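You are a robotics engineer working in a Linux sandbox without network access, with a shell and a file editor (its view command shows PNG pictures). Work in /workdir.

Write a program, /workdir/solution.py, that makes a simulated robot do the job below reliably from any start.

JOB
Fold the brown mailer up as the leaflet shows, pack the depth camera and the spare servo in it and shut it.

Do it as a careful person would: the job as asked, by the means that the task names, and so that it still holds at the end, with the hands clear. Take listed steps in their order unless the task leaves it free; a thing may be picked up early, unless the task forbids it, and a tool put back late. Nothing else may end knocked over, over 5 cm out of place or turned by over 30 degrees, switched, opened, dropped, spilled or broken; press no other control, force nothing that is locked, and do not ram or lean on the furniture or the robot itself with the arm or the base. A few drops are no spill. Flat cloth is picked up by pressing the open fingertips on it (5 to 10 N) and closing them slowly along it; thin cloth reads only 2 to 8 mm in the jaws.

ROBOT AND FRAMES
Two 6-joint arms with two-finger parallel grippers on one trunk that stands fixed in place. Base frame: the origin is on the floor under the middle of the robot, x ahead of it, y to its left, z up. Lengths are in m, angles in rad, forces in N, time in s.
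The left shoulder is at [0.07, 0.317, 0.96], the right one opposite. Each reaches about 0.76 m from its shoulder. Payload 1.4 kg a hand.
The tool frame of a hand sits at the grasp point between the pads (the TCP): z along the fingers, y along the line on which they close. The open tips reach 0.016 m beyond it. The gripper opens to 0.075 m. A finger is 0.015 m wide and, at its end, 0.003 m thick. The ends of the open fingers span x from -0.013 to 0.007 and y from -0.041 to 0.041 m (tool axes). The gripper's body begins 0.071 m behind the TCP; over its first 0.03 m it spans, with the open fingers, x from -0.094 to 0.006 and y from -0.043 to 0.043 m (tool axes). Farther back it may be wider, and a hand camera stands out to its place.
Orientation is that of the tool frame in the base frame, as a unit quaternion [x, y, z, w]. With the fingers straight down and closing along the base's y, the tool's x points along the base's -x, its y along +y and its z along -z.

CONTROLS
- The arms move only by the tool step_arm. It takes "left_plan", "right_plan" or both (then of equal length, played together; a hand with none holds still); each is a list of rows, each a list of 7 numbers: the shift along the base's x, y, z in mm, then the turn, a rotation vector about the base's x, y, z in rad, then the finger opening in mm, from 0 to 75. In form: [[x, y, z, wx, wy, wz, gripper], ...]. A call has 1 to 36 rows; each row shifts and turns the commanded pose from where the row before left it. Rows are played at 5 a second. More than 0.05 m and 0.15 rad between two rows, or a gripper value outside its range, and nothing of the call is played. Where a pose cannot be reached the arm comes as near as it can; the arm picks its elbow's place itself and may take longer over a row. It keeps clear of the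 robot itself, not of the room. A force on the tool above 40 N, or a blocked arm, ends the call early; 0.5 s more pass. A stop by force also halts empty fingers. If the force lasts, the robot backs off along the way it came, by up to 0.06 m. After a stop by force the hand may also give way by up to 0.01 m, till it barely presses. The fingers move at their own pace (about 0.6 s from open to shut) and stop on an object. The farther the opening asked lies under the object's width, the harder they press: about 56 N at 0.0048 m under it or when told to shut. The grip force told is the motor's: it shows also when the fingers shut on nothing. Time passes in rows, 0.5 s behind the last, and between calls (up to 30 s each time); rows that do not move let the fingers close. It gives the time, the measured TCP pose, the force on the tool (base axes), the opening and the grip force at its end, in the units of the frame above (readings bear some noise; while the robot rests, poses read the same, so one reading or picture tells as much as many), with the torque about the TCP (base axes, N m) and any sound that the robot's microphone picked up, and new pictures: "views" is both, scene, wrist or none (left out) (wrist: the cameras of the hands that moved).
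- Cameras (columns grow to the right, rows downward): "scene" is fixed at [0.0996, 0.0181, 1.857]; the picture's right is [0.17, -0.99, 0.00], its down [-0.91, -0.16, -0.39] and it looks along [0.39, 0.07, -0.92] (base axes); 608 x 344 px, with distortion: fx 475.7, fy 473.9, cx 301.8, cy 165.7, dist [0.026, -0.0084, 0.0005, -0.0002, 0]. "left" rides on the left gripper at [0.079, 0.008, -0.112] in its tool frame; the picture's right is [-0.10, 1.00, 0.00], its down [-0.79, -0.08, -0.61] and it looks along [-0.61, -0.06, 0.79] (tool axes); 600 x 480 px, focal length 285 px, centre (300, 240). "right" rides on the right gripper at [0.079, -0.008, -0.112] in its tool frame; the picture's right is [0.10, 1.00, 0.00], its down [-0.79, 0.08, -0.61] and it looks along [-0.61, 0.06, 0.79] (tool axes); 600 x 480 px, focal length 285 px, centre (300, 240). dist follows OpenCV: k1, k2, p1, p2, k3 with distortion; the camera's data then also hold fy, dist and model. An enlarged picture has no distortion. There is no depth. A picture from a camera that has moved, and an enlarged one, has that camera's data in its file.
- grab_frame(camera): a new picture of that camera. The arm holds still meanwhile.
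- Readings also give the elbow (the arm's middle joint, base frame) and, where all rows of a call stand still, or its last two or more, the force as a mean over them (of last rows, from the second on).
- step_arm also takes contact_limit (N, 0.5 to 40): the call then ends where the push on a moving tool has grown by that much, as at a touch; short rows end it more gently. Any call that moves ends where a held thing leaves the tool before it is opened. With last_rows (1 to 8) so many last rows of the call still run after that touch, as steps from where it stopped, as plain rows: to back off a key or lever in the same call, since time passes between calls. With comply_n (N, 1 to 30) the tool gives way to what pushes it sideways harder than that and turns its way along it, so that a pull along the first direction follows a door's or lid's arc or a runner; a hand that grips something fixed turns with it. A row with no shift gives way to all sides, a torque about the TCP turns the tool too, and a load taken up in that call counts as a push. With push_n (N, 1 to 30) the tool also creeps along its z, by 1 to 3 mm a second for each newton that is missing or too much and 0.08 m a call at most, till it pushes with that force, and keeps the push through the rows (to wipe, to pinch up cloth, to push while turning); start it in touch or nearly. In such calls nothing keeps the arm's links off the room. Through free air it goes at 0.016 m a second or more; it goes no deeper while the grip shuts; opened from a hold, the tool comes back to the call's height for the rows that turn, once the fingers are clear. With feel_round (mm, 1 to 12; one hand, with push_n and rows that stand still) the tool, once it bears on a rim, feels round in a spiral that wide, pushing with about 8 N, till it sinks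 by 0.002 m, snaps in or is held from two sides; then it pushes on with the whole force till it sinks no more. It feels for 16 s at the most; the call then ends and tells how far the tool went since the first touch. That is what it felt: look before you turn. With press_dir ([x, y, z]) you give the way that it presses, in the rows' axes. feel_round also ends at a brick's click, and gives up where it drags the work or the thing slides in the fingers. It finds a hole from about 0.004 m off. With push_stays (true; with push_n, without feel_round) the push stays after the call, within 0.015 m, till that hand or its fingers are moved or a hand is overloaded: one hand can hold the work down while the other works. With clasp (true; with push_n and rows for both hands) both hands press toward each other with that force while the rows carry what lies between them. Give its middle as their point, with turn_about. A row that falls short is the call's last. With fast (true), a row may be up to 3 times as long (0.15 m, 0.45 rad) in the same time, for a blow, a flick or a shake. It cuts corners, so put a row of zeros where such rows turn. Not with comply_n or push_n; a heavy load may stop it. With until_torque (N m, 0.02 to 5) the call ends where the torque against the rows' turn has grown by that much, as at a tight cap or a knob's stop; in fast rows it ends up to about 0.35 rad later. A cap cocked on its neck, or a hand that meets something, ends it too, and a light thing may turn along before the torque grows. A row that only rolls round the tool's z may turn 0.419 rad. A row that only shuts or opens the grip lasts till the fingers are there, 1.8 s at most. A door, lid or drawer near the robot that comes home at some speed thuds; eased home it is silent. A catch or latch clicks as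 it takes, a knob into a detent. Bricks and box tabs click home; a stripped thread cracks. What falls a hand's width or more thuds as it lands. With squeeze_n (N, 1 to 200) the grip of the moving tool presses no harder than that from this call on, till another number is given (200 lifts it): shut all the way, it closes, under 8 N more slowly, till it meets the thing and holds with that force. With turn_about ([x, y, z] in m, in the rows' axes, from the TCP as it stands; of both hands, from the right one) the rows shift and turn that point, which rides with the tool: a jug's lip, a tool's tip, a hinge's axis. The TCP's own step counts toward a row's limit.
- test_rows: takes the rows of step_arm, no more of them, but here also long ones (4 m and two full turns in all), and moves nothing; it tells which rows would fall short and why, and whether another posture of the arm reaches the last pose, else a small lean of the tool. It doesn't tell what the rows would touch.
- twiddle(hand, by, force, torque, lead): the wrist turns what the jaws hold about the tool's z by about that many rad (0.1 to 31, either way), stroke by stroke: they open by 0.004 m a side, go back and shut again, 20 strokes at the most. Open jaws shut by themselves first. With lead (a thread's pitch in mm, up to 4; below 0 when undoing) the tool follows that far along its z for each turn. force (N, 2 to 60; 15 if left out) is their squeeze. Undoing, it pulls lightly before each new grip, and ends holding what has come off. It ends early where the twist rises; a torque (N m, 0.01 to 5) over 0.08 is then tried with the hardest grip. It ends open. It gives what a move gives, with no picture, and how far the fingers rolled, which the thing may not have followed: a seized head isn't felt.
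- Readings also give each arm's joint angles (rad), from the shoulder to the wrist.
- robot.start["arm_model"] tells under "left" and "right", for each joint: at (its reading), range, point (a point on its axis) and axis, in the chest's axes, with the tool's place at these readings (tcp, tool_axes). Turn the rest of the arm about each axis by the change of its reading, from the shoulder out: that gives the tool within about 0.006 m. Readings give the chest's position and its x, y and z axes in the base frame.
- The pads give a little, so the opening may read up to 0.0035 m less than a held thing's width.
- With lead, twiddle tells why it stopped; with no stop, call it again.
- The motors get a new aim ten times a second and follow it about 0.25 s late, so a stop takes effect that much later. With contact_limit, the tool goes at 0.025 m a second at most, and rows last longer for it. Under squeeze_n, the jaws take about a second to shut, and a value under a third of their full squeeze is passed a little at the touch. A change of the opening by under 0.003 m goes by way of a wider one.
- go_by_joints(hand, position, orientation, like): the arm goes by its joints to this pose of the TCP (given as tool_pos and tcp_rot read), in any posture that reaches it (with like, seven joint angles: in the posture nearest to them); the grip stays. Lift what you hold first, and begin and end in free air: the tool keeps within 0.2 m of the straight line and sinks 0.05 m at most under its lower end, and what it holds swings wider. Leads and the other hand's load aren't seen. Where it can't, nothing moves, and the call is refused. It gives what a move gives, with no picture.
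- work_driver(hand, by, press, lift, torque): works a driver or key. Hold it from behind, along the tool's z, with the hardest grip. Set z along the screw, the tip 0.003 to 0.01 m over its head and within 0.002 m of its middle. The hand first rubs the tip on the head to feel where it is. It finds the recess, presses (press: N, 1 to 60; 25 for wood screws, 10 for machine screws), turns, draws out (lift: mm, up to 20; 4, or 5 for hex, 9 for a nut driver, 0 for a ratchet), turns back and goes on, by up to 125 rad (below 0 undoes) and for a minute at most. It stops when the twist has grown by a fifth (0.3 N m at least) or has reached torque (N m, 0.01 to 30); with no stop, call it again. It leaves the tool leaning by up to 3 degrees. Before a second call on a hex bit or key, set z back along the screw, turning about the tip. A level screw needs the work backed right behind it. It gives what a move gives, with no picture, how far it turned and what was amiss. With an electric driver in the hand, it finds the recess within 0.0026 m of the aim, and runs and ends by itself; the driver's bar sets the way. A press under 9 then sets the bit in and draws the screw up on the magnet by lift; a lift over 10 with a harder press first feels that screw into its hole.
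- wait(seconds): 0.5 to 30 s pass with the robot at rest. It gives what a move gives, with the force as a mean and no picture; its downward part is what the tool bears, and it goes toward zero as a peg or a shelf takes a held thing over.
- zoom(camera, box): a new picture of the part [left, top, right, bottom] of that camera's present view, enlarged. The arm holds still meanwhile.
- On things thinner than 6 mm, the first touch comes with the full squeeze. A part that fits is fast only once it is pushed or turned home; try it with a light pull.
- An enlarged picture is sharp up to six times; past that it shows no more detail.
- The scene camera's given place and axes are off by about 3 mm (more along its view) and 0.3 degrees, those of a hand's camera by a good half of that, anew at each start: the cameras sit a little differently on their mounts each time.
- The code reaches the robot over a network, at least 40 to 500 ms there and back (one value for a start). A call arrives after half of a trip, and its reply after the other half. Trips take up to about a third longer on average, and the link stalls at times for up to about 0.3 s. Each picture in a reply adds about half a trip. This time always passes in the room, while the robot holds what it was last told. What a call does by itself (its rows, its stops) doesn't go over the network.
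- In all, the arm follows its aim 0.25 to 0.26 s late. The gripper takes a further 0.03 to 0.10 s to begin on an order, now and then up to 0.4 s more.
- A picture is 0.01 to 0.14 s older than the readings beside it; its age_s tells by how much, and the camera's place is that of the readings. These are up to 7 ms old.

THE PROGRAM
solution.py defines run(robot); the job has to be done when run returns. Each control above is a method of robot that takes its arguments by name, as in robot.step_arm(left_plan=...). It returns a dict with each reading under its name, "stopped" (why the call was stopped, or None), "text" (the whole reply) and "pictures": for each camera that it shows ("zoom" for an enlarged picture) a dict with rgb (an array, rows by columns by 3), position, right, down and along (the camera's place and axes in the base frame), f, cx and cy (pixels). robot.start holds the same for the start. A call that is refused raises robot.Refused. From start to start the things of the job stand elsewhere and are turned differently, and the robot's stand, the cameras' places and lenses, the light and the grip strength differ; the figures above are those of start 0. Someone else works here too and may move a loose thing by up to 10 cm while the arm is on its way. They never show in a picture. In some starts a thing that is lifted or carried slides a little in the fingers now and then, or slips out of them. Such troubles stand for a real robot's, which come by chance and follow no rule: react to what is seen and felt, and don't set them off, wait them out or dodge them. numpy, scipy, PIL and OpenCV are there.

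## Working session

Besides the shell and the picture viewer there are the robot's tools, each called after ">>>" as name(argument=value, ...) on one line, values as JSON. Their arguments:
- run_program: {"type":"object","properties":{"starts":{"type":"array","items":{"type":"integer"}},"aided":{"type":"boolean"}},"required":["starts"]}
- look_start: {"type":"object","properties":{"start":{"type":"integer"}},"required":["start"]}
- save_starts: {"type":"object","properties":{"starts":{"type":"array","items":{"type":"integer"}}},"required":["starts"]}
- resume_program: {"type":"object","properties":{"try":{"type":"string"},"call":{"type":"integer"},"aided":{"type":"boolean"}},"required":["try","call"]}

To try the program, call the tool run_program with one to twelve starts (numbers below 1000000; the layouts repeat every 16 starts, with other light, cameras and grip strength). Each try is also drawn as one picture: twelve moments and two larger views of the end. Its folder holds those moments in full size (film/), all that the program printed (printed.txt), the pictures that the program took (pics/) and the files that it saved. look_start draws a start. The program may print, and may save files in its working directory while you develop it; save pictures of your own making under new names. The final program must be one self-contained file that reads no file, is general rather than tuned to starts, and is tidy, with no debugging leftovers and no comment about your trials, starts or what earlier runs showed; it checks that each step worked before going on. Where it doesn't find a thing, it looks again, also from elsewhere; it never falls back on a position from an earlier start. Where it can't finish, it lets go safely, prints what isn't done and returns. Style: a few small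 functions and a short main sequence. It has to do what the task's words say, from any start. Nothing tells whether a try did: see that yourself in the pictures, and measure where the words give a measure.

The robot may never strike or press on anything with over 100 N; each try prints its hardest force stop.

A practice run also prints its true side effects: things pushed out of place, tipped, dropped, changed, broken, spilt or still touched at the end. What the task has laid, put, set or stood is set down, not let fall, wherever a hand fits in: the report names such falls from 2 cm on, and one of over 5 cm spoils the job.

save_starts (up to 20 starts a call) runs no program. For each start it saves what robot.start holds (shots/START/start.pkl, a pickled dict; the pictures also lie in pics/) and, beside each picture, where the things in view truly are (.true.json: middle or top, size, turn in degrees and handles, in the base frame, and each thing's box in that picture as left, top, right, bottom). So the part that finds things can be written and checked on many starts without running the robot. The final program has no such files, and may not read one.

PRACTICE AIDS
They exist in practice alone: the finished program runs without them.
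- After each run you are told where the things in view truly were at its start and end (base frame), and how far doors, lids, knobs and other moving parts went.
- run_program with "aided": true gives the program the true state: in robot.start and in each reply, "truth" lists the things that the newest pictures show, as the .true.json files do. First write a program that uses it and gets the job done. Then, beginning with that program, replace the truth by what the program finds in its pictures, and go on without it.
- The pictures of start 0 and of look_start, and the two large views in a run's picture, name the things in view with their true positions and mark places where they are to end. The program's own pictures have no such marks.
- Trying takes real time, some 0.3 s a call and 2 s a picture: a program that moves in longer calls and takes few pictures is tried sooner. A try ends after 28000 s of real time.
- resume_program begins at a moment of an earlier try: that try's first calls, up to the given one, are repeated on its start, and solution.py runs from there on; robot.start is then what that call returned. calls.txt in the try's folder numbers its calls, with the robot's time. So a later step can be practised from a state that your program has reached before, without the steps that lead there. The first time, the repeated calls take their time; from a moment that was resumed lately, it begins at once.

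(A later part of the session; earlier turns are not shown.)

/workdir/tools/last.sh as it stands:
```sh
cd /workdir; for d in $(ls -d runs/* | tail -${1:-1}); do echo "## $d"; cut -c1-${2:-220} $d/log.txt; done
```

```bash
cd /workdir && tools/last.sh
```

```text
## runs/029_start11
99 fold_bac r(4 278 6) F=15 flap=17
100 hold_dow l(2 -16 10)
101 hold_dow l(2 -17 0)F(1 -5 18)
102 fold_bac r(4 253 2)F(-5 4 -3)
104 fold_bac r(3 -1 196) B=93 flap=24 lid=10
105 fold_bac r(-1 204 135)F(7 -2 1) B=47 flap=19 lid=1
106 fold_bac r(8 111 36)
107 fold_bac r(0 9 49)F(6 3 3) B=131
108 fold_bac l(-4 -187 44)
109 fold_bac r(1 5 38)F(4 5 10) B=140 LB=-5 RB=-5
110 insist r(1 5 37)F(4 4 9) B=141 LB=-9 RB=-9
111 insist r(1 5 36)F(2 1 8) LB=-11 RB=-11
112 insist r(1 4 36)F(-5 -0 6) B=143 LB=-14 RB=-14
113 fold_bac r(-5 145 84) B=83 LB=-1 RB=-1
114 observe r(90 209 170) l(-14 -227 169)
117 snap
   at [371.  85.] -167 flap=19 B=83 F=15
118 == CK F t=218
119 fold_fro l(-20 -122 9)F(2 -3 11) r(111 -27 141)F(5 6 -1)
120 hold_dow r(35 21 12)
121 hold_dow r(40 23 -2)F(1 0 26)
122 fold_fro l(-22 -101 10)F(-1 -6 7) F=19
123 fold_fro l(-21 -83 36)F(-3 -5 -5) F=49
124 fold_fro l(-18 -47 45) F=95
125 fold_fro l(-18 -17 32)F(3 -10 7) F=137 LF=-3 RF=-3
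126 insist l(-18 -16 32)F(0 -7 4) d(-1 3 -2) F=138 LF=-7 RF=-7
127 insist l(-18 -16 33)F(-1 -7 -1)
128 insist l(-20 -16 34)
129 fold_fro l(-15 -160 90) F=80 LF=-1 RF=-1
130 fold_fro r(126 134 190)
131 observe r(77 209 171) l(3 -233 170)
134 snap
   at [373.  81.] -170 flap=19 B=82 F=80
135 == CK A t=252
136 turn_by_ r(74 212 260)
137 take r(6 68 189)g45.0
138 take r(6 69 189)g2.2 B=82
139 carry r(7 62 194)F(6 -4 -2)g2.2 d(46 87 52) tilt3 B=81 flap=18
140 let_go r(6 63 189)g30.1 d(3 -3 1)
141 let_go r(30 59 229)g30.1
142 turn_by_ r(224 45 259)g30.1
143 observe r(229 41 172) l(-171 -162 171)
146 snap
   at [425.  -1.] -117 flap=18 B=82 F=80
147 == CK S t=271
148 take l(-47 -59 41)g30.4
149 take l(-48 -57 41)g2.6
150 fold_ear l(-48 -59 39)F(-1 -1 17)g2.6
151 fold_ear r(119 -70 39)
152 fold_ear r(121 -38 39) RF=29
153 fold_ear r(87 -21 43) RF=87
154 fold_ear r(43 -31 46) RF=146
155 insist r(42 -38 46) RF=155
156 insist r(51 -41 40) RF=158
157 insist r(50 -42 41)
158 fold_ear r(147 -41 120) RF=93
159 fold_ear r(125 67 38)F(10 -2 9) B=78 RB=-2
160 fold_ear r(122 32 38)F(16 3 14) tilt1 RB=17 Ro=-2 Rt=3
161 fold_ear r(121 28 39)F(22 -2 17) d(-16 3 5) tilt1 Lo=2
162 fold_ear r(121 35 41)F(22 -9 20) d(-13 6 4) Ro=-0
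163 insist r(121 36 41)F(25 -10 23)
164 insist r(120 34 41)F(25 -10 25) Rt=1
165 insist r(119 35 41)F(24 -10 24)
166 fold_ear r(184 18 104) d(17 -3 -8) B=83 RB=4
167 carry l(-48 -61 44)g2.6 d(6 -22 48) tilt2 B=82
168 let_go l(-48 -60 39)g29.6 d(-0 2 1)
169 let_go l(-68 -66 81)g29.6
170 observe r(178 -145 170) l(-232 37 171)
173 snap
   at [421.  -2.] -66 flap=18 B=82 F=80 RF=93 Rt=1
174 == CK ears1 t=323
175 take r(46 -59 40)g29.8
176 take r(45 -58 40)g2.6
177 fold_ear r(46 -59 38)F(0 -3 16)g2.6
178 fold_ear l(-123 -70 38)
179 fold_ear l(-123 -40 38) LF=27
180 fold_ear l(-90 -22 41) LF=81
181 fold_ear l(-47 -32 45) LF=146
182 insist l(-47 -40 43) LF=156
183 insist l(-47 -41 43)
184 insist l(-47 -41 44)
185 fold_ear l(-150 -40 119) LF=91
186 !! left hand out of reach, approached as far as the arm can: row 6 (row 6: joint 6 at its end (1 is at the shoulder); short by 0.007 m and 0.035 rad)
,**k);r=G.p.last;f=sys._getframe(1)
  File "solution.py", line 216, in move
    self.play({arm: rows[arm][first:first + 36] for arm in paths}, options)
    ~~~~~~~~~^^^^^^^^^^^^^^^^^^^^^^^^^^^^^^^^^^^^^^^^^^^^^^^^^^^^^^^^^^^^^^
  File "solution.py", line 714, in play
    ok=_play(self,rows,options)
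  File "solution.py", line 226, in play
    raise Failed(self.reply["stopped"] or "a pose is out of reach")
<run_path>.Failed: a pose is out of reach

end t=347
```

```bash
cd /workdir && ls && cat src/a_math.py src/b_arm.py src/c_model.py
```

```text
calib.pkl
exp
old
pics
runs
shots
solution.py
src
start0
tools
v
"""Folds the mailer, packs the depth camera and the servo, and shuts the lid.

Lengths are in mm and angles in degrees. Poses are 4 x 4 matrices.
"""
import cv2
import numpy as np
from scipy.optimize import least_squares
from scipy.spatial.transform import Rotation

X, Y, Z = np.eye(3)
inv = np.linalg.inv
norm = np.linalg.norm


class Failed(Exception):
    """A step could not be done."""


# ---------------------------------------------------------------- geometry

def sin(degrees):
    return np.sin(np.radians(degrees))


def cos(degrees):
    return np.cos(np.radians(degrees))


def heading(vector):
    return np.degrees(np.arctan2(vector[1], vector[0]))


def wrap(degrees, period=360):
    return (degrees + period / 2) % period - period / 2


def unit(vector):
    vector = np.asarray(vector, float)
    return vector / (norm(vector, axis=-1, keepdims=True) + 1e-12)


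def pose(place=(0, 0, 0), rotation=np.eye(3)):
    result = np.eye(4)
    result[:3, :3], result[:3, 3] = rotation, place
    return result


def rotation(vector):
    """The rotation matrix of a rotation vector in degrees."""
    return cv2.Rodrigues(np.radians(np.asarray(vector, float)))[0]


def turn(axis, degrees, about=(0, 0, 0)):
    matrix = rotation(unit(axis) * degrees)
    return pose(about - matrix @ about, matrix)


def nudge(six):
    """The pose made of three shifts and a rotation vector."""
    return pose(six[:3], rotation(six[3:]))


def difference(to, start):
    """The shift and the rotation vector that lead from one pose to another."""
    spin = Rotation.from_matrix(to[:3, :3] @ start[:3, :3].T).as_rotvec(degrees=True)
    return np.r_[to[:3, 3] - start[:3, 3], spin]


def moved(start, six):
    """The reverse of difference."""
    return pose(start[:3, 3] + six[:3], rotation(six[3:]) @ start[:3, :3])


def apply(transform, points):
    return np.asarray(points, float) @ transform[:3, :3].T + transform[:3, 3]


def axes(z, x):
    """The rotation whose z axis is z and whose x axis lies nearest to x."""
    z = unit(z)
    x = unit(x - z * (z @ x))
    return np.c_[x, np.cross(z, x), z]


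# ---------------------------------------------------------------- arms

TIP = np.array([1.2, 0, 16])
JOINTS = [0, 1, 3, 4, 5, 6]
LINK_MASSES = (1.3, 0.9, 0.45, 0.35, 0.6)
SAG_PER_NM = np.array([0, 0.07, 0.13, 0.35, 0.35, 0])
GIVE_PER_NM = np.array([0.17, 0.17, 0.17, 2.1, 3.2, 5.7])
# Usual size of an arm's errors: joint zeros, camera mount, arm mount.
ERROR_SPREAD = np.array([1, 1, 1, 2, 2, 2, 2, 1.5, 2, 0.2, 0.2, 0.2, 12, 12, 4, 0.6, 0.6, 0.6])


class Arm:
    """One arm: the model that the robot reports, and that model's errors as learnt from pictures."""

    def __init__(self, start, name):
        model = start["arm_model"][name]
        chest = np.array(start["chest position"]) * 1000
        self.name = name
        self.zero = np.degrees(model["at"])[JOINTS]
        self.range = np.degrees(model["range"])[JOINTS]
        self.points = np.array(model["point"])[JOINTS] * 1000 + chest
        self.axes = unit(np.array(model["axis"])[JOINTS])
        tool = np.array(model["tool_axes"])
        self.tool = pose(np.array(model["tcp"]) * 1000 + chest, axes(tool[2], tool[0]))
        self.error = np.zeros(len(ERROR_SPREAD))
        self.read(start)
        self.mount = inv(self.reading) @ camera_pose(start["pictures"][name])
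        self.resync()
        self.grip = float(np.clip(self.opening, 0, 75))

    def read(self, reply):
        self.reading = pose(np.array(reply[self.name + "_tool_pos"]) * 1000,
                            Rotation.from_quat(reply[self.name + "_tcp_rot"]).as_matrix())
        self.joints = self.solve(self.reading, np.degrees(reply[self.name + "_joint angles"])[JOINTS])
        self.force = np.array(reply.get(self.name + "_mean force", reply[self.name + "_wrist_force"]))
        self.opening = reply[self.name + "_opening"] * 1000

    def resync(self):
        """Take the measured pose as the commanded one, as the robot does after a stop."""
        self.command, self.aim_joints, self.aim = self.reading, self.joints, self.pose

    def chain(self, joints):
        """The tool's pose and each joint's point and axis at these joint angles."""
        frame, points, directions = np.eye(4), [], []
        for point, axis, angle in zip(self.points, self.axes, joints - self.zero):
            points.append(apply(frame, point))
            directions.append(frame[:3, :3] @ axis)
            frame = frame @ turn(axis, angle, point)
        return frame @ self.tool, np.array(points), np.array(directions)

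    def solve(self, target, joints):
        """The joint angles, near the given ones, at which the model puts the tool at the target."""
        scale = np.r_[np.full(3, np.degrees(1 / 200)), np.ones(3)]
        for _ in range(40):
            tool, points, directions = self.chain(joints)
            miss = difference(target, tool) * scale
            if abs(miss).max() < 0.005:
                break
            jacobian = np.r_[np.cross(directions, tool[:3, 3] - points).T / 200, directions.T]
            step = np.linalg.solve(jacobian.T @ jacobian + 1e-3 * np.eye(6), jacobian.T @ miss)
            joints = joints + step * min(1, 25 / abs(step).max())
        return joints

    def sag(self, joints):
        """How far the joints give under the arm's weight, which the motors don't see."""
        tool, points, directions = self.chain(joints)
        centres = [points[1:3].mean(0), points[2:4].mean(0), points[4], points[5], apply(tool, (-44, 0, -90))]
        torque = np.zeros(6)
        for link, (centre, mass) in enumerate(zip(centres, LINK_MASSES), 2):
            torque[:link] += mass * 9.81e-3 * (np.cross(Z, centre - points) * directions).sum(1)[:link]
        return torque * SAG_PER_NM

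    def true_pose(self, joints, error):
        mounting = pose(self.points[0]) @ nudge(error[12:]) @ pose(-self.points[0])
        return mounting @ self.chain(joints + error[:6] + self.sag(joints))[0]

    def true_camera(self, joints, error):
        return self.true_pose(joints, error) @ moved(self.mount, error[6:12])

    @property
    def pose(self):
        return self.true_pose(self.joints, self.error)

    def pushing(self, target, force, finger=0):
        """The aim at which the soft joints leave the tool at the target while its tips exert a force."""
        tool, points, directions = self.chain(self.solve(target, self.aim_joints))
        torque = np.cross(directions, apply(tool, TIP + finger * Y) - points) @ force / 1000
        give = torque * (GIVE_PER_NM + SAG_PER_NM)
        return moved(target, np.r_[np.radians(give) @ np.cross(directions, tool[:3, 3] - points), give @ directions])

    def row_to(self, target, grip):
        """The step_arm row that takes the true tool from its last aim to the target."""
        mounting = pose(self.points[0]) @ nudge(self.error[12:]) @ pose(-self.points[0])
        joints = self.solve(inv(mounting) @ target, self.aim_joints) - self.error[:6]
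        joints = joints - self.sag(joints)
        command = self.chain(joints)[0]
        step = difference(command, self.command)
        self.command, self.aim_joints, self.aim, self.grip = command, joints, target, grip
        return [*map(float, step[:3]), *map(float, np.radians(step[3:])), float(grip)]


class Rig:
    """Both arms and the cameras."""

    def __init__(self, robot):
        self.robot = robot
        self.left, self.right = self.arms = Arm(robot.start, "left"), Arm(robot.start, "right")

    def arm(self, side):
        return self.right if side > 0 else self.left

    def move(self, paths, speed=30, spin=7, rest=0, **options):
        """Lead the arms along their paths, side by side.

        A path is a list of poses, each alone or paired with a finger opening.
        speed and spin are the largest shift and turn of a row; rest adds rows that stand still.
        """
        rows = {arm: [] for arm in paths}
        last = {arm: (arm.aim, arm.grip) for arm in paths}
        for index in range(max(map(len, paths.values()))):
            stops = {arm: path[min(index, len(path) - 1)] for arm, path in paths.items()}
            stops = {arm: stop if isinstance(stop, tuple) else (stop, last[arm][1]) for arm, stop in stops.items()}
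            steps = {arm: difference(stops[arm][0], last[arm][0]) for arm in paths}
            count = max(int(max(norm(step[:3]) / speed, norm(step[3:]) / spin) + 0.999) or 1 for step in steps.values())
            for arm, (start, grip) in last.items():
                rows[arm] += [(moved(start, steps[arm] * part), grip + (stops[arm][1] - grip) * part)
                              for part in np.arange(1, count + 1) / count]
            last = stops
        for arm in paths:
            rows[arm] += [last[arm]] * rest
        for first in range(0, max(map(len, rows.values())), 36):
            self.play({arm: rows[arm][first:first + 36] for arm in paths}, options)

    def play(self, rows, options):
        plans = {arm.name + "_plan": [arm.row_to(*row) for row in rows[arm]] for arm in rows}
        self.reply = self.robot.step_arm(**plans, **options)
        for arm in self.arms:
            arm.read(self.reply)
        if self.reply["stopped"] or "out of reach" in self.reply["text"]:
            for arm in rows:
                arm.resync()
            raise Failed(self.reply["stopped"] or "a pose is out of reach")

    def look(self, arm):
        picture = self.robot.grab_frame(camera=arm.name)["pictures"][arm.name]
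        return View(picture, arm.true_camera(arm.joints, arm.error))


# ---------------------------------------------------------------- the mailer

TABLE = 740
CARD = 3


def die_cut():
    """The panels of the flat blank: parent, a point of the crease, the way away from it, outline.

    The origin is the middle of the floor panel; y leads to the lid and x to the right.
    Panels that come in pairs are named (name, side), with side -1 for left and 1 for right.
    """
    def both(half):
        return half + [(-x, y) for x, y in half[::-1] if x]

    panels = {
        "floor": (None, None, None, both([(83.3, -51.5), (83.3, 51.5)])),
        "front": ("floor", -51.5 * Y, -Y, both([(0, -101), (6, -103), (10.5, -111.8), (80, -111.8), (80, -51.5)])),
        "back": ("floor", 51.5 * Y, Y, both([(80, 51.5), (80, 112.5)])),
        "lid": ("back", 112.5 * Y, Y, both([(72.5, 112.5), (72.5, 212.9)])),
        "flap": ("lid", 212.9 * Y, Y,
                 both([(67.2, 212.9), (67.2, 244), (66, 251.5), (61.3, 258.7), (54, 264), (45, 266)])),
    }
    ear = [(80, 54.5), (122.5, 54.5), (126.5, 58.5), (126.5, 94), (102, 108.5), (80, 110)]
    pairs = {
        "front ear": ("front", 80, [(x, -y) for x, y in ear[::-1]]),
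        "back ear": ("back", 80, ear),
        "outer": ("floor", 83.3, [(83.3, -52.7), (144.2, -52.7), (144.2, 52.7), (83.3, 52.7)]),
        "top": ("outer", 144.2, [(144.2, -48.6), (151, -48.3), (151, 48.3), (144.2, 48.6)]),
        "inner": ("top", 151, [(151, -48.3), (209, -45.3), (209, -10), (212, -9), (212, 9), (209, 10),
                               (209, 45.3), (151, 48.3)]),
        "wing": ("lid", 71.7, [(72.5, 115), (80, 116), (87, 119), (97, 125), (107.5, 135), (116, 145.5),
                               (123.3, 157), (123.3, 186.5), (72.5, 204.5)]),
    }
    for side in (-1, 1):
        for name, (parent, crease, outline) in pairs.items():
            panels[name, side] = (parent if parent in panels else (parent, side), side * crease * X, side * X,
                                  [(side * x, y) for x, y in outline][::side])
    return panels


PANELS = die_cut()
NAMES = list(PANELS)
MAP_ORIGIN = np.array([-220, -120])


def panel_maps():
    """For each panel a map of the flat blank, two pixels to the mm, that marks where it lies."""
    maps = np.zeros((len(PANELS), 800, 880), np.uint8)
    for image, (_, _, _, outline) in zip(maps, PANELS.values()):
        cv2.fillPoly(image, [np.round((np.array(outline) - MAP_ORIGIN) * 2).astype(np.int32)], 1)
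    return maps.astype(bool)


def rim_points():
    """Points along all panels' outlines: the panel's number, the point, the way out of the panel."""
    rim = []
    for number, (_, _, _, outline) in enumerate(PANELS.values()):
        corners = np.c_[outline, np.zeros(len(outline))]
        for start, end in zip(corners, np.roll(corners, -1, 0)):
            length, along = norm(end - start), unit(end - start)
            if length > 11:
                rim += [(number, start + along * way, np.cross(along, Z))
                        for way in np.linspace(2.5, length - 2.5, int(length / 4))]
    return [np.array(column) for column in zip(*rim)]


PANEL_MAPS = panel_maps()
RIM_PANEL, RIM_POINT, RIM_OUTWARD = rim_points()


class Mailer:
    """Where the mailer lies and how far each panel is folded."""

    def __init__(self, place, folds=()):
        self.pose = place
        self.folds = {**dict.fromkeys(NAMES[1:], 0.0), **dict(folds)}

    def folded(self, folds):
        return Mailer(self.pose, {**self.folds, **folds})

    def mirrored(self, side):
        """The mailer with the folds of the given side on its right."""
        return self.folded({(name[0], name[1] * side): fold for name, fold in self.folds.items() if type(name) is tuple})

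    def place(self, tool, side=1):
        """A tool pose in the mailer's frame, meant for its right side, as it is in the room for the given side."""
        return self.pose @ np.diag([side, 1, 1, 1]) @ tool @ np.diag([1, side, 1, 1])

    def frames(self):
        """For each panel, the pose that takes points of the flat blank to where they are now."""
        frames = {"floor": self.pose}
        for name in NAMES[1:]:
            parent, crease, away, _ = PANELS[name]
            frames[name] = frames[parent] @ turn((away[1], -away[0], 0), self.folds[name], crease + Z * CARD / 2)
        return frames

    def cover(self):
        """Points spread over all panels, just inside their rims."""
        frames = np.array(list(self.frames().values()))[RIM_PANEL]
        return (np.einsum("nij,nj->ni", frames[:, :3, :3], RIM_POINT - 3 * RIM_OUTWARD) + frames[:, :3, 3])[::5]

    def first_hit(self, origin, rays):
        """The number of the panel that each ray meets first, or -1."""
        hit, nearest = np.full(len(rays), -1), np.full(len(rays), np.inf)
        for number, frame in enumerate(self.frames().values()):
            start, along = apply(inv(frame), origin), rays @ frame[:3, :3]
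            for face in (0, CARD):
                distance = (face - start[2]) / (along[:, 2] + 1e-12)
                spot = (start[:2] + along[:, :2] * distance[:, None] - MAP_ORIGIN) * 2 + 0.5
                column, row = np.clip(spot, 0, (879, 799)).astype(int).T
                met = PANEL_MAPS[number, row, column] & (distance > 0) & (distance < nearest)
                hit[met], nearest[met] = number, distance[met]
        return hit
```

```bash
cd /workdir && cat src/d_vision.py src/e_hands.py src/f_steps.py
```

```text
# ---------------------------------------------------------------- seeing

def camera_pose(picture):
    return pose(np.array(picture["position"]) * 1000, axes(picture["along"], np.array(picture["right"])))


class View:
    """A picture with its camera's pose. warmth is about 1 on card, -1 on the table and 0 on grey."""

    def __init__(self, picture, place=None):
        self.pose = camera_pose(picture) if place is None else place
        self.focal = np.array([picture["f"], picture.get("fy", picture["f"])])
        self.centre = np.array([picture["cx"], picture["cy"]]) - 0.5
        self.bend = np.array(picture.get("dist", (0, 0)))[:2]
        self.rgb = cv2.GaussianBlur(picture["rgb"].astype(np.float32), (0, 0), 0.7)
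        self.size = np.array(self.rgb.shape[1::-1])
        red, _, blue = cv2.split(cv2.GaussianBlur(self.rgb, (0, 0), 0.8))
        hue = (red - blue) / (red + blue + 20)
        warm, cold = hue[hue > 0.1], hue[hue < -0.08]
        cast = (np.median(warm) + np.median(cold)) / 2 if min(len(warm), len(cold)) > 2000 else 0.015
        self.warmth = ((hue - cast) / 0.17).astype(np.float32)

    def project(self, points, place=None):
        local = apply(inv(self.pose if place is None else place), points)
        flat = local[..., :2] / np.maximum(local[..., 2:], 1)
        square = np.minimum((flat ** 2).sum(-1, keepdims=True), 1)
        return flat * (1 + self.bend[0] * square + self.bend[1] * square ** 2) * self.focal + self.centre

    def rays(self, pixels):
        flat = (np.asarray(pixels, float) - self.centre) / self.focal
        square = np.minimum((flat ** 2).sum(-1, keepdims=True), 1)
        flat = flat / (1 + self.bend[0] * square + self.bend[1] * square ** 2)
        return unit(np.concatenate([flat, np.ones_like(square)], -1) @ self.pose[:3, :3].T)

    def shows(self, pixels, margin=4):
        return ((pixels > margin) & (pixels < self.size - 1 - margin)).all(-1)


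def sample(image, pixels):
    pixels = pixels.astype(np.float32)
    return cv2.remap(image, pixels[..., 0], pixels[..., 1], cv2.INTER_LINEAR)


class Outline:
    """Those points of the mailer's rims that should stand against the table, and where a picture has them."""

    def __init__(self, view, mailer, reach):
        self.view, eye = view, view.pose[:3, 3]
        frames = np.array(list(mailer.frames().values()))
        upper = np.array([apply(inv(frame), eye)[2] > CARD / 2 for frame in frames])
        self.panel, self.point = RIM_PANEL, RIM_POINT + np.outer(upper[RIM_PANEL], Z * CARD)
        pixel = view.project(self.places(frames))
        along = unit(view.project(self.places(frames, np.cross(Z, RIM_OUTWARD))) - pixel)
        normal = np.c_[along[:, 1], -along[:, 0]]
        normal *= np.sign(((view.project(self.places(frames, RIM_OUTWARD)) - pixel) * normal).sum(1))[:, None]
        other_face = view.project(self.places(frames, np.outer(1 - 2 * upper[RIM_PANEL], Z * CARD)))
        cut = np.clip(((other_face - pixel) * normal).sum(1), 0, 15)
        free = (view.shows(pixel) & (mailer.first_hit(eye, view.rays(pixel - 3 * normal)) == self.panel)
                & (mailer.first_hit(eye, view.rays(pixel + (cut + 5)[:, None] * normal)) < 0))
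        self.expected = self.panel[free]
        offset, found = self.search(pixel, normal, cut, reach)
        kept = free & found
        self.panel, self.point, self.normal = self.panel[kept], self.point[kept], normal[kept]
        self.pixel = (pixel + normal * offset[:, None])[kept]

    def places(self, frames, offset=0):
        frames = frames[self.panel]
        return np.einsum("nij,nj->ni", frames[:, :3, :3], self.point + offset) + frames[:, :3, 3]

    def search(self, pixel, normal, cut, reach):
        """Along each normal, the step from card to the table or to the dark cut edge before it."""
        steps = np.arange(-reach - 1, reach + 1.1, 0.5)
        line = pixel[:, None] + normal[:, None] * steps[:, None]
        red, _, blue = np.moveaxis(sample(self.view.rgb, line), -1, 0)
        fall = -np.gradient(np.where(cut[:, None] > 1.5, red, 1.5 * (red - blue)), axis=1)
        fits = ((sample(self.view.warmth, line - 2.5 * normal[:, None]) > 0.4)
                & (sample(self.view.warmth, line + (cut + 4)[:, None, None] * normal[:, None]) < -0.45))
        best = (fall * fits)[:, 1:-1].argmax(1) + 1
        before, peak, after = (fall[np.arange(len(best)), best + shift] for shift in (-1, 0, 1))
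        fine = np.clip((before - after) / np.minimum(2 * (before - 2 * peak + after), -1e-6), -1, 1)
        return steps[best] + fine / 2, (peak > 3) & fits[np.arange(len(best)), best]

    def misses(self, frames, place=None):
        return ((self.view.project(self.places(frames), place) - self.pixel) * self.normal).sum(1)


def locate_camera(view, mailer):
    """Correct a view's pose by the mailer's outline; give the covariance of the result, or None."""
    start, frames, change = view.pose, np.array(list(mailer.frames().values())), np.zeros(6)
    for reach in (40, 25, 15, 8, 5, 4):
        outline = Outline(view, mailer, reach)
        if len(outline.panel) < 30:
            return None
        fit = least_squares(lambda six: np.r_[outline.misses(frames, moved(start, six)), six[:3] / 30, six[3:] / 10],
                            change, loss="cauchy", f_scale=reach / 8)
        change, view.pose = fit.x, moved(start, fit.x)
    return inv(fit.jac.T @ fit.jac) if np.median(abs(fit.fun)) < 0.4 else None


def learn_errors(arm, sightings):
    """Fit the arm's errors to sightings: joint angles, the camera's true pose and its covariance."""
    play = np.diag([0.5, 0.5, 0.5, 0.12, 0.12, 0.12]) ** 2
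    weights = [inv(np.linalg.cholesky(covariance + play)) for _, _, covariance in sightings]

    def misses(error):
        return np.concatenate([error / ERROR_SPREAD] + [weight @ difference(arm.true_camera(joints, error), seen)
                                                        for (joints, seen, _), weight in zip(sightings, weights)])

    arm.error = least_squares(misses, arm.error, x_scale=ERROR_SPREAD, loss="soft_l1", f_scale=2.5).x
    arm.aim = arm.true_pose(arm.aim_joints, arm.error)


def refit(mailer, views, loose=(), reaches=(25, 12, 6, 4)):
    """The mailer moved on the table, and its loose panels turned, to match the pictures."""
    def changed(change):
        return Mailer(mailer.pose @ nudge([*change[:2], 0, 0, 0, change[2]]), mailer.folds).folded(
            {name: mailer.folds[name] + angle for name, angle in zip(loose, change[3:])})

    def misses(change):
        frames = np.array(list(changed(change).frames().values()))
        return np.concatenate([change / 15] + [outline.misses(frames) for outline in outlines])

    change = np.zeros(3 + len(loose))
    for reach in reaches:
        outlines = [Outline(view, changed(change), reach) for view in views]
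        change = least_squares(misses, change, loss="cauchy", f_scale=reach / 6).x
    return changed(change)


def seek(mailer, views, shift, spin):
    """The mailer moved by up to shift and turned by up to spin, so that it covers card and no table."""
    for shift, spin, step in ((shift, spin, 15), (15, 6, 5)):
        line = np.arange(-shift, shift + 1, step)
        shifts = np.stack(np.meshgrid(line, line, [0]), -1).reshape(-1, 3)
        turns = [turn(Z, angle, mailer.pose[:3, 3]) for angle in np.arange(-spin, spin + 1, step / 2.5)]
        points = mailer.cover()
        scores = np.array([sum(sample(view.warmth, view.project(apply(turned, points) + shifts[:, None]))
                               .clip(-0.7, 0.5).sum(1) for view in views) for turned in turns])
        best_turn, best_shift = np.unravel_index(scores.argmax(), scores.shape)
        mailer = Mailer(pose(shifts[best_shift]) @ turns[best_turn] @ mailer.pose, mailer.folds)
    return mailer


# ---------------------------------------------------------------- placing the hands

def facing(azimuth, tilt, roll=0):
    """Fingers tilted from straight down toward an azimuth. Without roll, the hand's camera trails."""
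    ahead = np.array([cos(azimuth), sin(azimuth), 0])
    return axes(ahead * sin(tilt) - Z * cos(tilt), -ahead * cos(tilt) - Z * sin(tilt)) @ rotation(Z * roll)


def tip_at(place, attitude, finger=0):
    """The tool's pose with the middle of the tips, or a tip that far along the jaws' line, at a place."""
    return pose(place, attitude) @ pose(-TIP - finger * Y)


def touching(folds, panel, spot, attitude, gap=0):
    """The tool's pose with the shut fingertips on a panel's outer face, at a spot of the flat blank."""
    frame = Mailer(np.eye(4), folds).frames()[panel]
    corner = abs(frame[:3, 2] @ attitude) @ (5.2, 2, 0)
    return tip_at(apply(frame, (*spot, -corner - gap)), attitude)


def mirrored(tool, side):
    """A tool pose meant for the right side, as it is for the given side."""
    return np.diag([side, 1, 1, 1]) @ tool @ np.diag([1, side, 1, 1])


def raised(tool, height):
    return pose(Z * height) @ tool


def drawn_back(tool, distance):
    return tool @ pose(-Z * distance)


# ---------------------------------------------------------------- folding

SIDES = (1, -1)


def overfold(rest):
    """How far a crease has to be held folded to stay at the given angle."""
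    return 14 + rest / 0.65


def on_panel(box, panel, angle, spot, attitude, gap=0, side=1):
    """The tool's pose on a panel folded to an angle. Paired panels are described for the right side."""
    right = (panel[0], 1) if isinstance(panel, tuple) else panel
    return box.place(touching({**box.mirrored(side).folds, right: angle}, right, spot, attitude, gap), side)


def ready(box, side):
    """Where a hand waits beside the mailer, with its camera on it."""
    return tip_at((min(box.pose[0, 3], 400) - 40, box.pose[1, 3] - side * 225, TABLE + 170), facing(side * 70, 12))


def hold_down(rig, arm, tool, force=15):
    rig.move({arm: [(drawn_back(tool, 95), 0), drawn_back(tool, 30), raised(tool, 5)]}, rest=1)
    rig.move({arm: [tool, arm.pushing(tool, -force * Z)]}, speed=5, rest=1)


def take(rig, arm, tool, opening=30, approach=50):
    rig.move({arm: [(drawn_back(tool, approach), opening), drawn_back(tool, 15), tool]}, rest=1)
    rig.move({arm: [(tool, 0)]}, rest=3)


def let_go(rig, arm, tool, opening=30, retreat=50):
    rig.move({arm: [tool, (tool, opening)]}, speed=5, rest=2)
    rig.move({arm: [drawn_back(tool, retreat)]}, speed=20)


def insist(rig, arm, tool, seconds=5):
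    """Make up for what the soft joints have given, and stay till the crease has set."""
    for rest in (1, 1, 5 * seconds - 10):
        lag = difference(tool, arm.pose)
        rig.move({arm: [moved(arm.aim, lag * min(1, 6 / norm(lag[:3])))]}, speed=4, rest=rest)


def station(side):
    """Where the mailer stands while that side of it is worked on."""
    return pose((420, 0, TABLE)) @ turn(Z, -90 - 26 * side)


def carry(rig, arm, box, tool, goal):
    """Slide the gripped mailer to the goal and let go of it."""
    way, grasp = difference(goal, box.pose), inv(box.pose) @ tool
    rig.move({arm: [raised(moved(box.pose, way * part) @ grasp, 5) for part in np.linspace(0, 1, 16)]}, speed=12)
    let_go(rig, arm, goal @ grasp)
    return Mailer(goal, box.folds)


def turn_by_flap(rig, box, side, goal):
    arm = rig.arm(side)
    grasp = box.pose @ mirrored(Mailer(np.eye(4), box.folds).frames()["flap"]
                                @ tip_at((5, 240, 1.5), axes((-sin(35), -cos(35), 0), X)), side)
    rig.move({arm: [raised(ready(box, side), 90)]})
    take(rig, arm, grasp, 45)
    box = carry(rig, arm, box, grasp, goal)
    rig.move({arm: [raised(ready(box, side), 90)]})
    return box


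def fold_back(rig, box, near, angle):
    holder, pusher = rig.arm(-near), rig.arm(near)
    hold, *way_out = [box.place(tip_at((0, y, z), facing(90, 47, -90)), near)
                      for y, z in ((-14, 4), (-24, 9), (-125, 40), (-185, 45))]
    above, before, under = [box.place(tip_at((0, y, z), facing(270, 57, 90)), near)
                            for y, z in ((285, 50), (278, 3.5), (252, 3.5))]

    def by_flap(fold, bend, gap=0):
        folds = {"back": fold, "lid": bend, "flap": box.folds["flap"] + bend / 2}
        return box.place(touching(folds, "flap", (0, 253), facing(270, 57, 90), gap), near)

    def at(fold, gap=-2):
        tilt, way = np.interp(fold, (45, 90, 130), (78, 55, 35)), np.interp(fold, (45, 90), (122, 110))
        return on_panel(box, "back", fold, (0, way), facing(270, tilt, 90), gap, near)

    rig.move({pusher: [(above, 0), before]})
    hold_down(rig, holder, hold, 15)
    rig.move({pusher: [under]}, speed=5)
    rig.move({pusher: [by_flap(fold, min(fold * 0.8, 10)) for fold in range(5, 96, 5)]}, speed=15, rest=20)
    rig.move({pusher: [by_flap(fold, 0, max(0, 15 - fold / 4)) for fold in range(100, 30, -10)]}, speed=25)
    rig.move({pusher: [drawn_back(at(43, 8), 60), at(43, 8)]})
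    rig.move({pusher: [at(fold) for fold in np.linspace(50, 132, 9)]}, speed=12, rest=10)
    rig.move({holder: [hold, *way_out]}, speed=20)
    rig.move({pusher: [pusher.pushing(at(angle), -6 * Z)]}, speed=4)
    insist(rig, pusher, at(angle))
    rig.move({pusher: [at(fold, 0) for fold in np.arange(angle - 5, 75, -10)] + [at(72, 8), drawn_back(at(72, 8), 70)]}, speed=20)


def fold_front(rig, box, near, angle):
    holder, pusher = rig.arm(near), rig.arm(-near)
    *way_in, hold = [box.place(tip_at(place, rotation(6 * X) @ facing(180, 13, 3)), near)
                     for place in ((130, 130, 190), (150, 50, 190), (110, -25, 140), (35, 20, 4))]
    above, before, under = [box.place(tip_at((-22, y, z), facing(90, 57, -90)), near)
                            for y, z in ((-135, 50), (-122, 3.5), (-101, 3.5))]

    def at(fold, gap=-2):
        return on_panel(box, "front", fold, (-22, -102), facing(90, 57, -90), gap, near)

    rig.move({pusher: [(above, 0), before], holder: [(tool, 0) for tool in way_in]})
    hold_down(rig, holder, hold, 20)
    rig.move({pusher: [under]}, speed=5)
    for folds in np.array_split(np.linspace(20, angle, 13), 3):
        rig.move({pusher: [at(fold) for fold in folds]}, speed=12)
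    insist(rig, pusher, at(angle))
    rig.move({pusher: [at(fold, 0) for fold in np.arange(angle - 5, 75, -10)] + [at(72, 8), drawn_back(at(72, 8), 90)]}, speed=20)
    rig.move({holder: [hold, drawn_back(hold, 10), drawn_back(hold, 95), *way_in[::-1]]})


def front_grasp(box, side):
    """The pose of the hand of that side where it grips the standing front wall."""
    wall = Mailer(np.eye(4), box.folds).frames()["front"]
    return box.pose @ mirrored(wall @ tip_at((46, -90, 1.5), axes((-sin(33), cos(33), 0), X)), side)


EAR_ATTITUDES = {"front ear": ((121, 31, -69), (204, 45, -20)), "back ear": ((205, 57, -19), (158, 41, -80))}


def fold_ear(rig, box, ear, side, angle):
    arm, start = rig.arm(side), box.folds[ear, side]
    first, last = np.array(EAR_ATTITUDES[ear])

    def at(fold, gap=0):
        attitude = facing(*(first + (last - first) * fold / 160))
        return on_panel(box, (ear, side), fold, (118, -91 if ear == "front ear" else 89), attitude, gap, side)

    rig.move({arm: [(drawn_back(at(start, 10), 70), 0), at(start, 8)]}, rest=1)
    for folds in np.array_split(np.linspace(start, angle, 15), 3):
        rig.move({arm: [at(fold) for fold in folds]}, speed=12)
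    insist(rig, arm, at(angle))
    rig.move({arm: [at(fold) for fold in np.arange(angle - 10, 90, -15)] + [at(80, 8), drawn_back(at(80, 10), 90)]}, speed=20)


def fold_ears(rig, box, side):
    holder, grasp = rig.arm(-side), front_grasp(box, -side)
    take(rig, holder, grasp)
    rig.move({holder: [holder.pushing(grasp, -8 * Z)]}, speed=4)
    for ear in EAR_ATTITUDES:
        fold_ear(rig, box, ear, side, overfold(93))
    return carry(rig, holder, box, grasp, station(-side))
```

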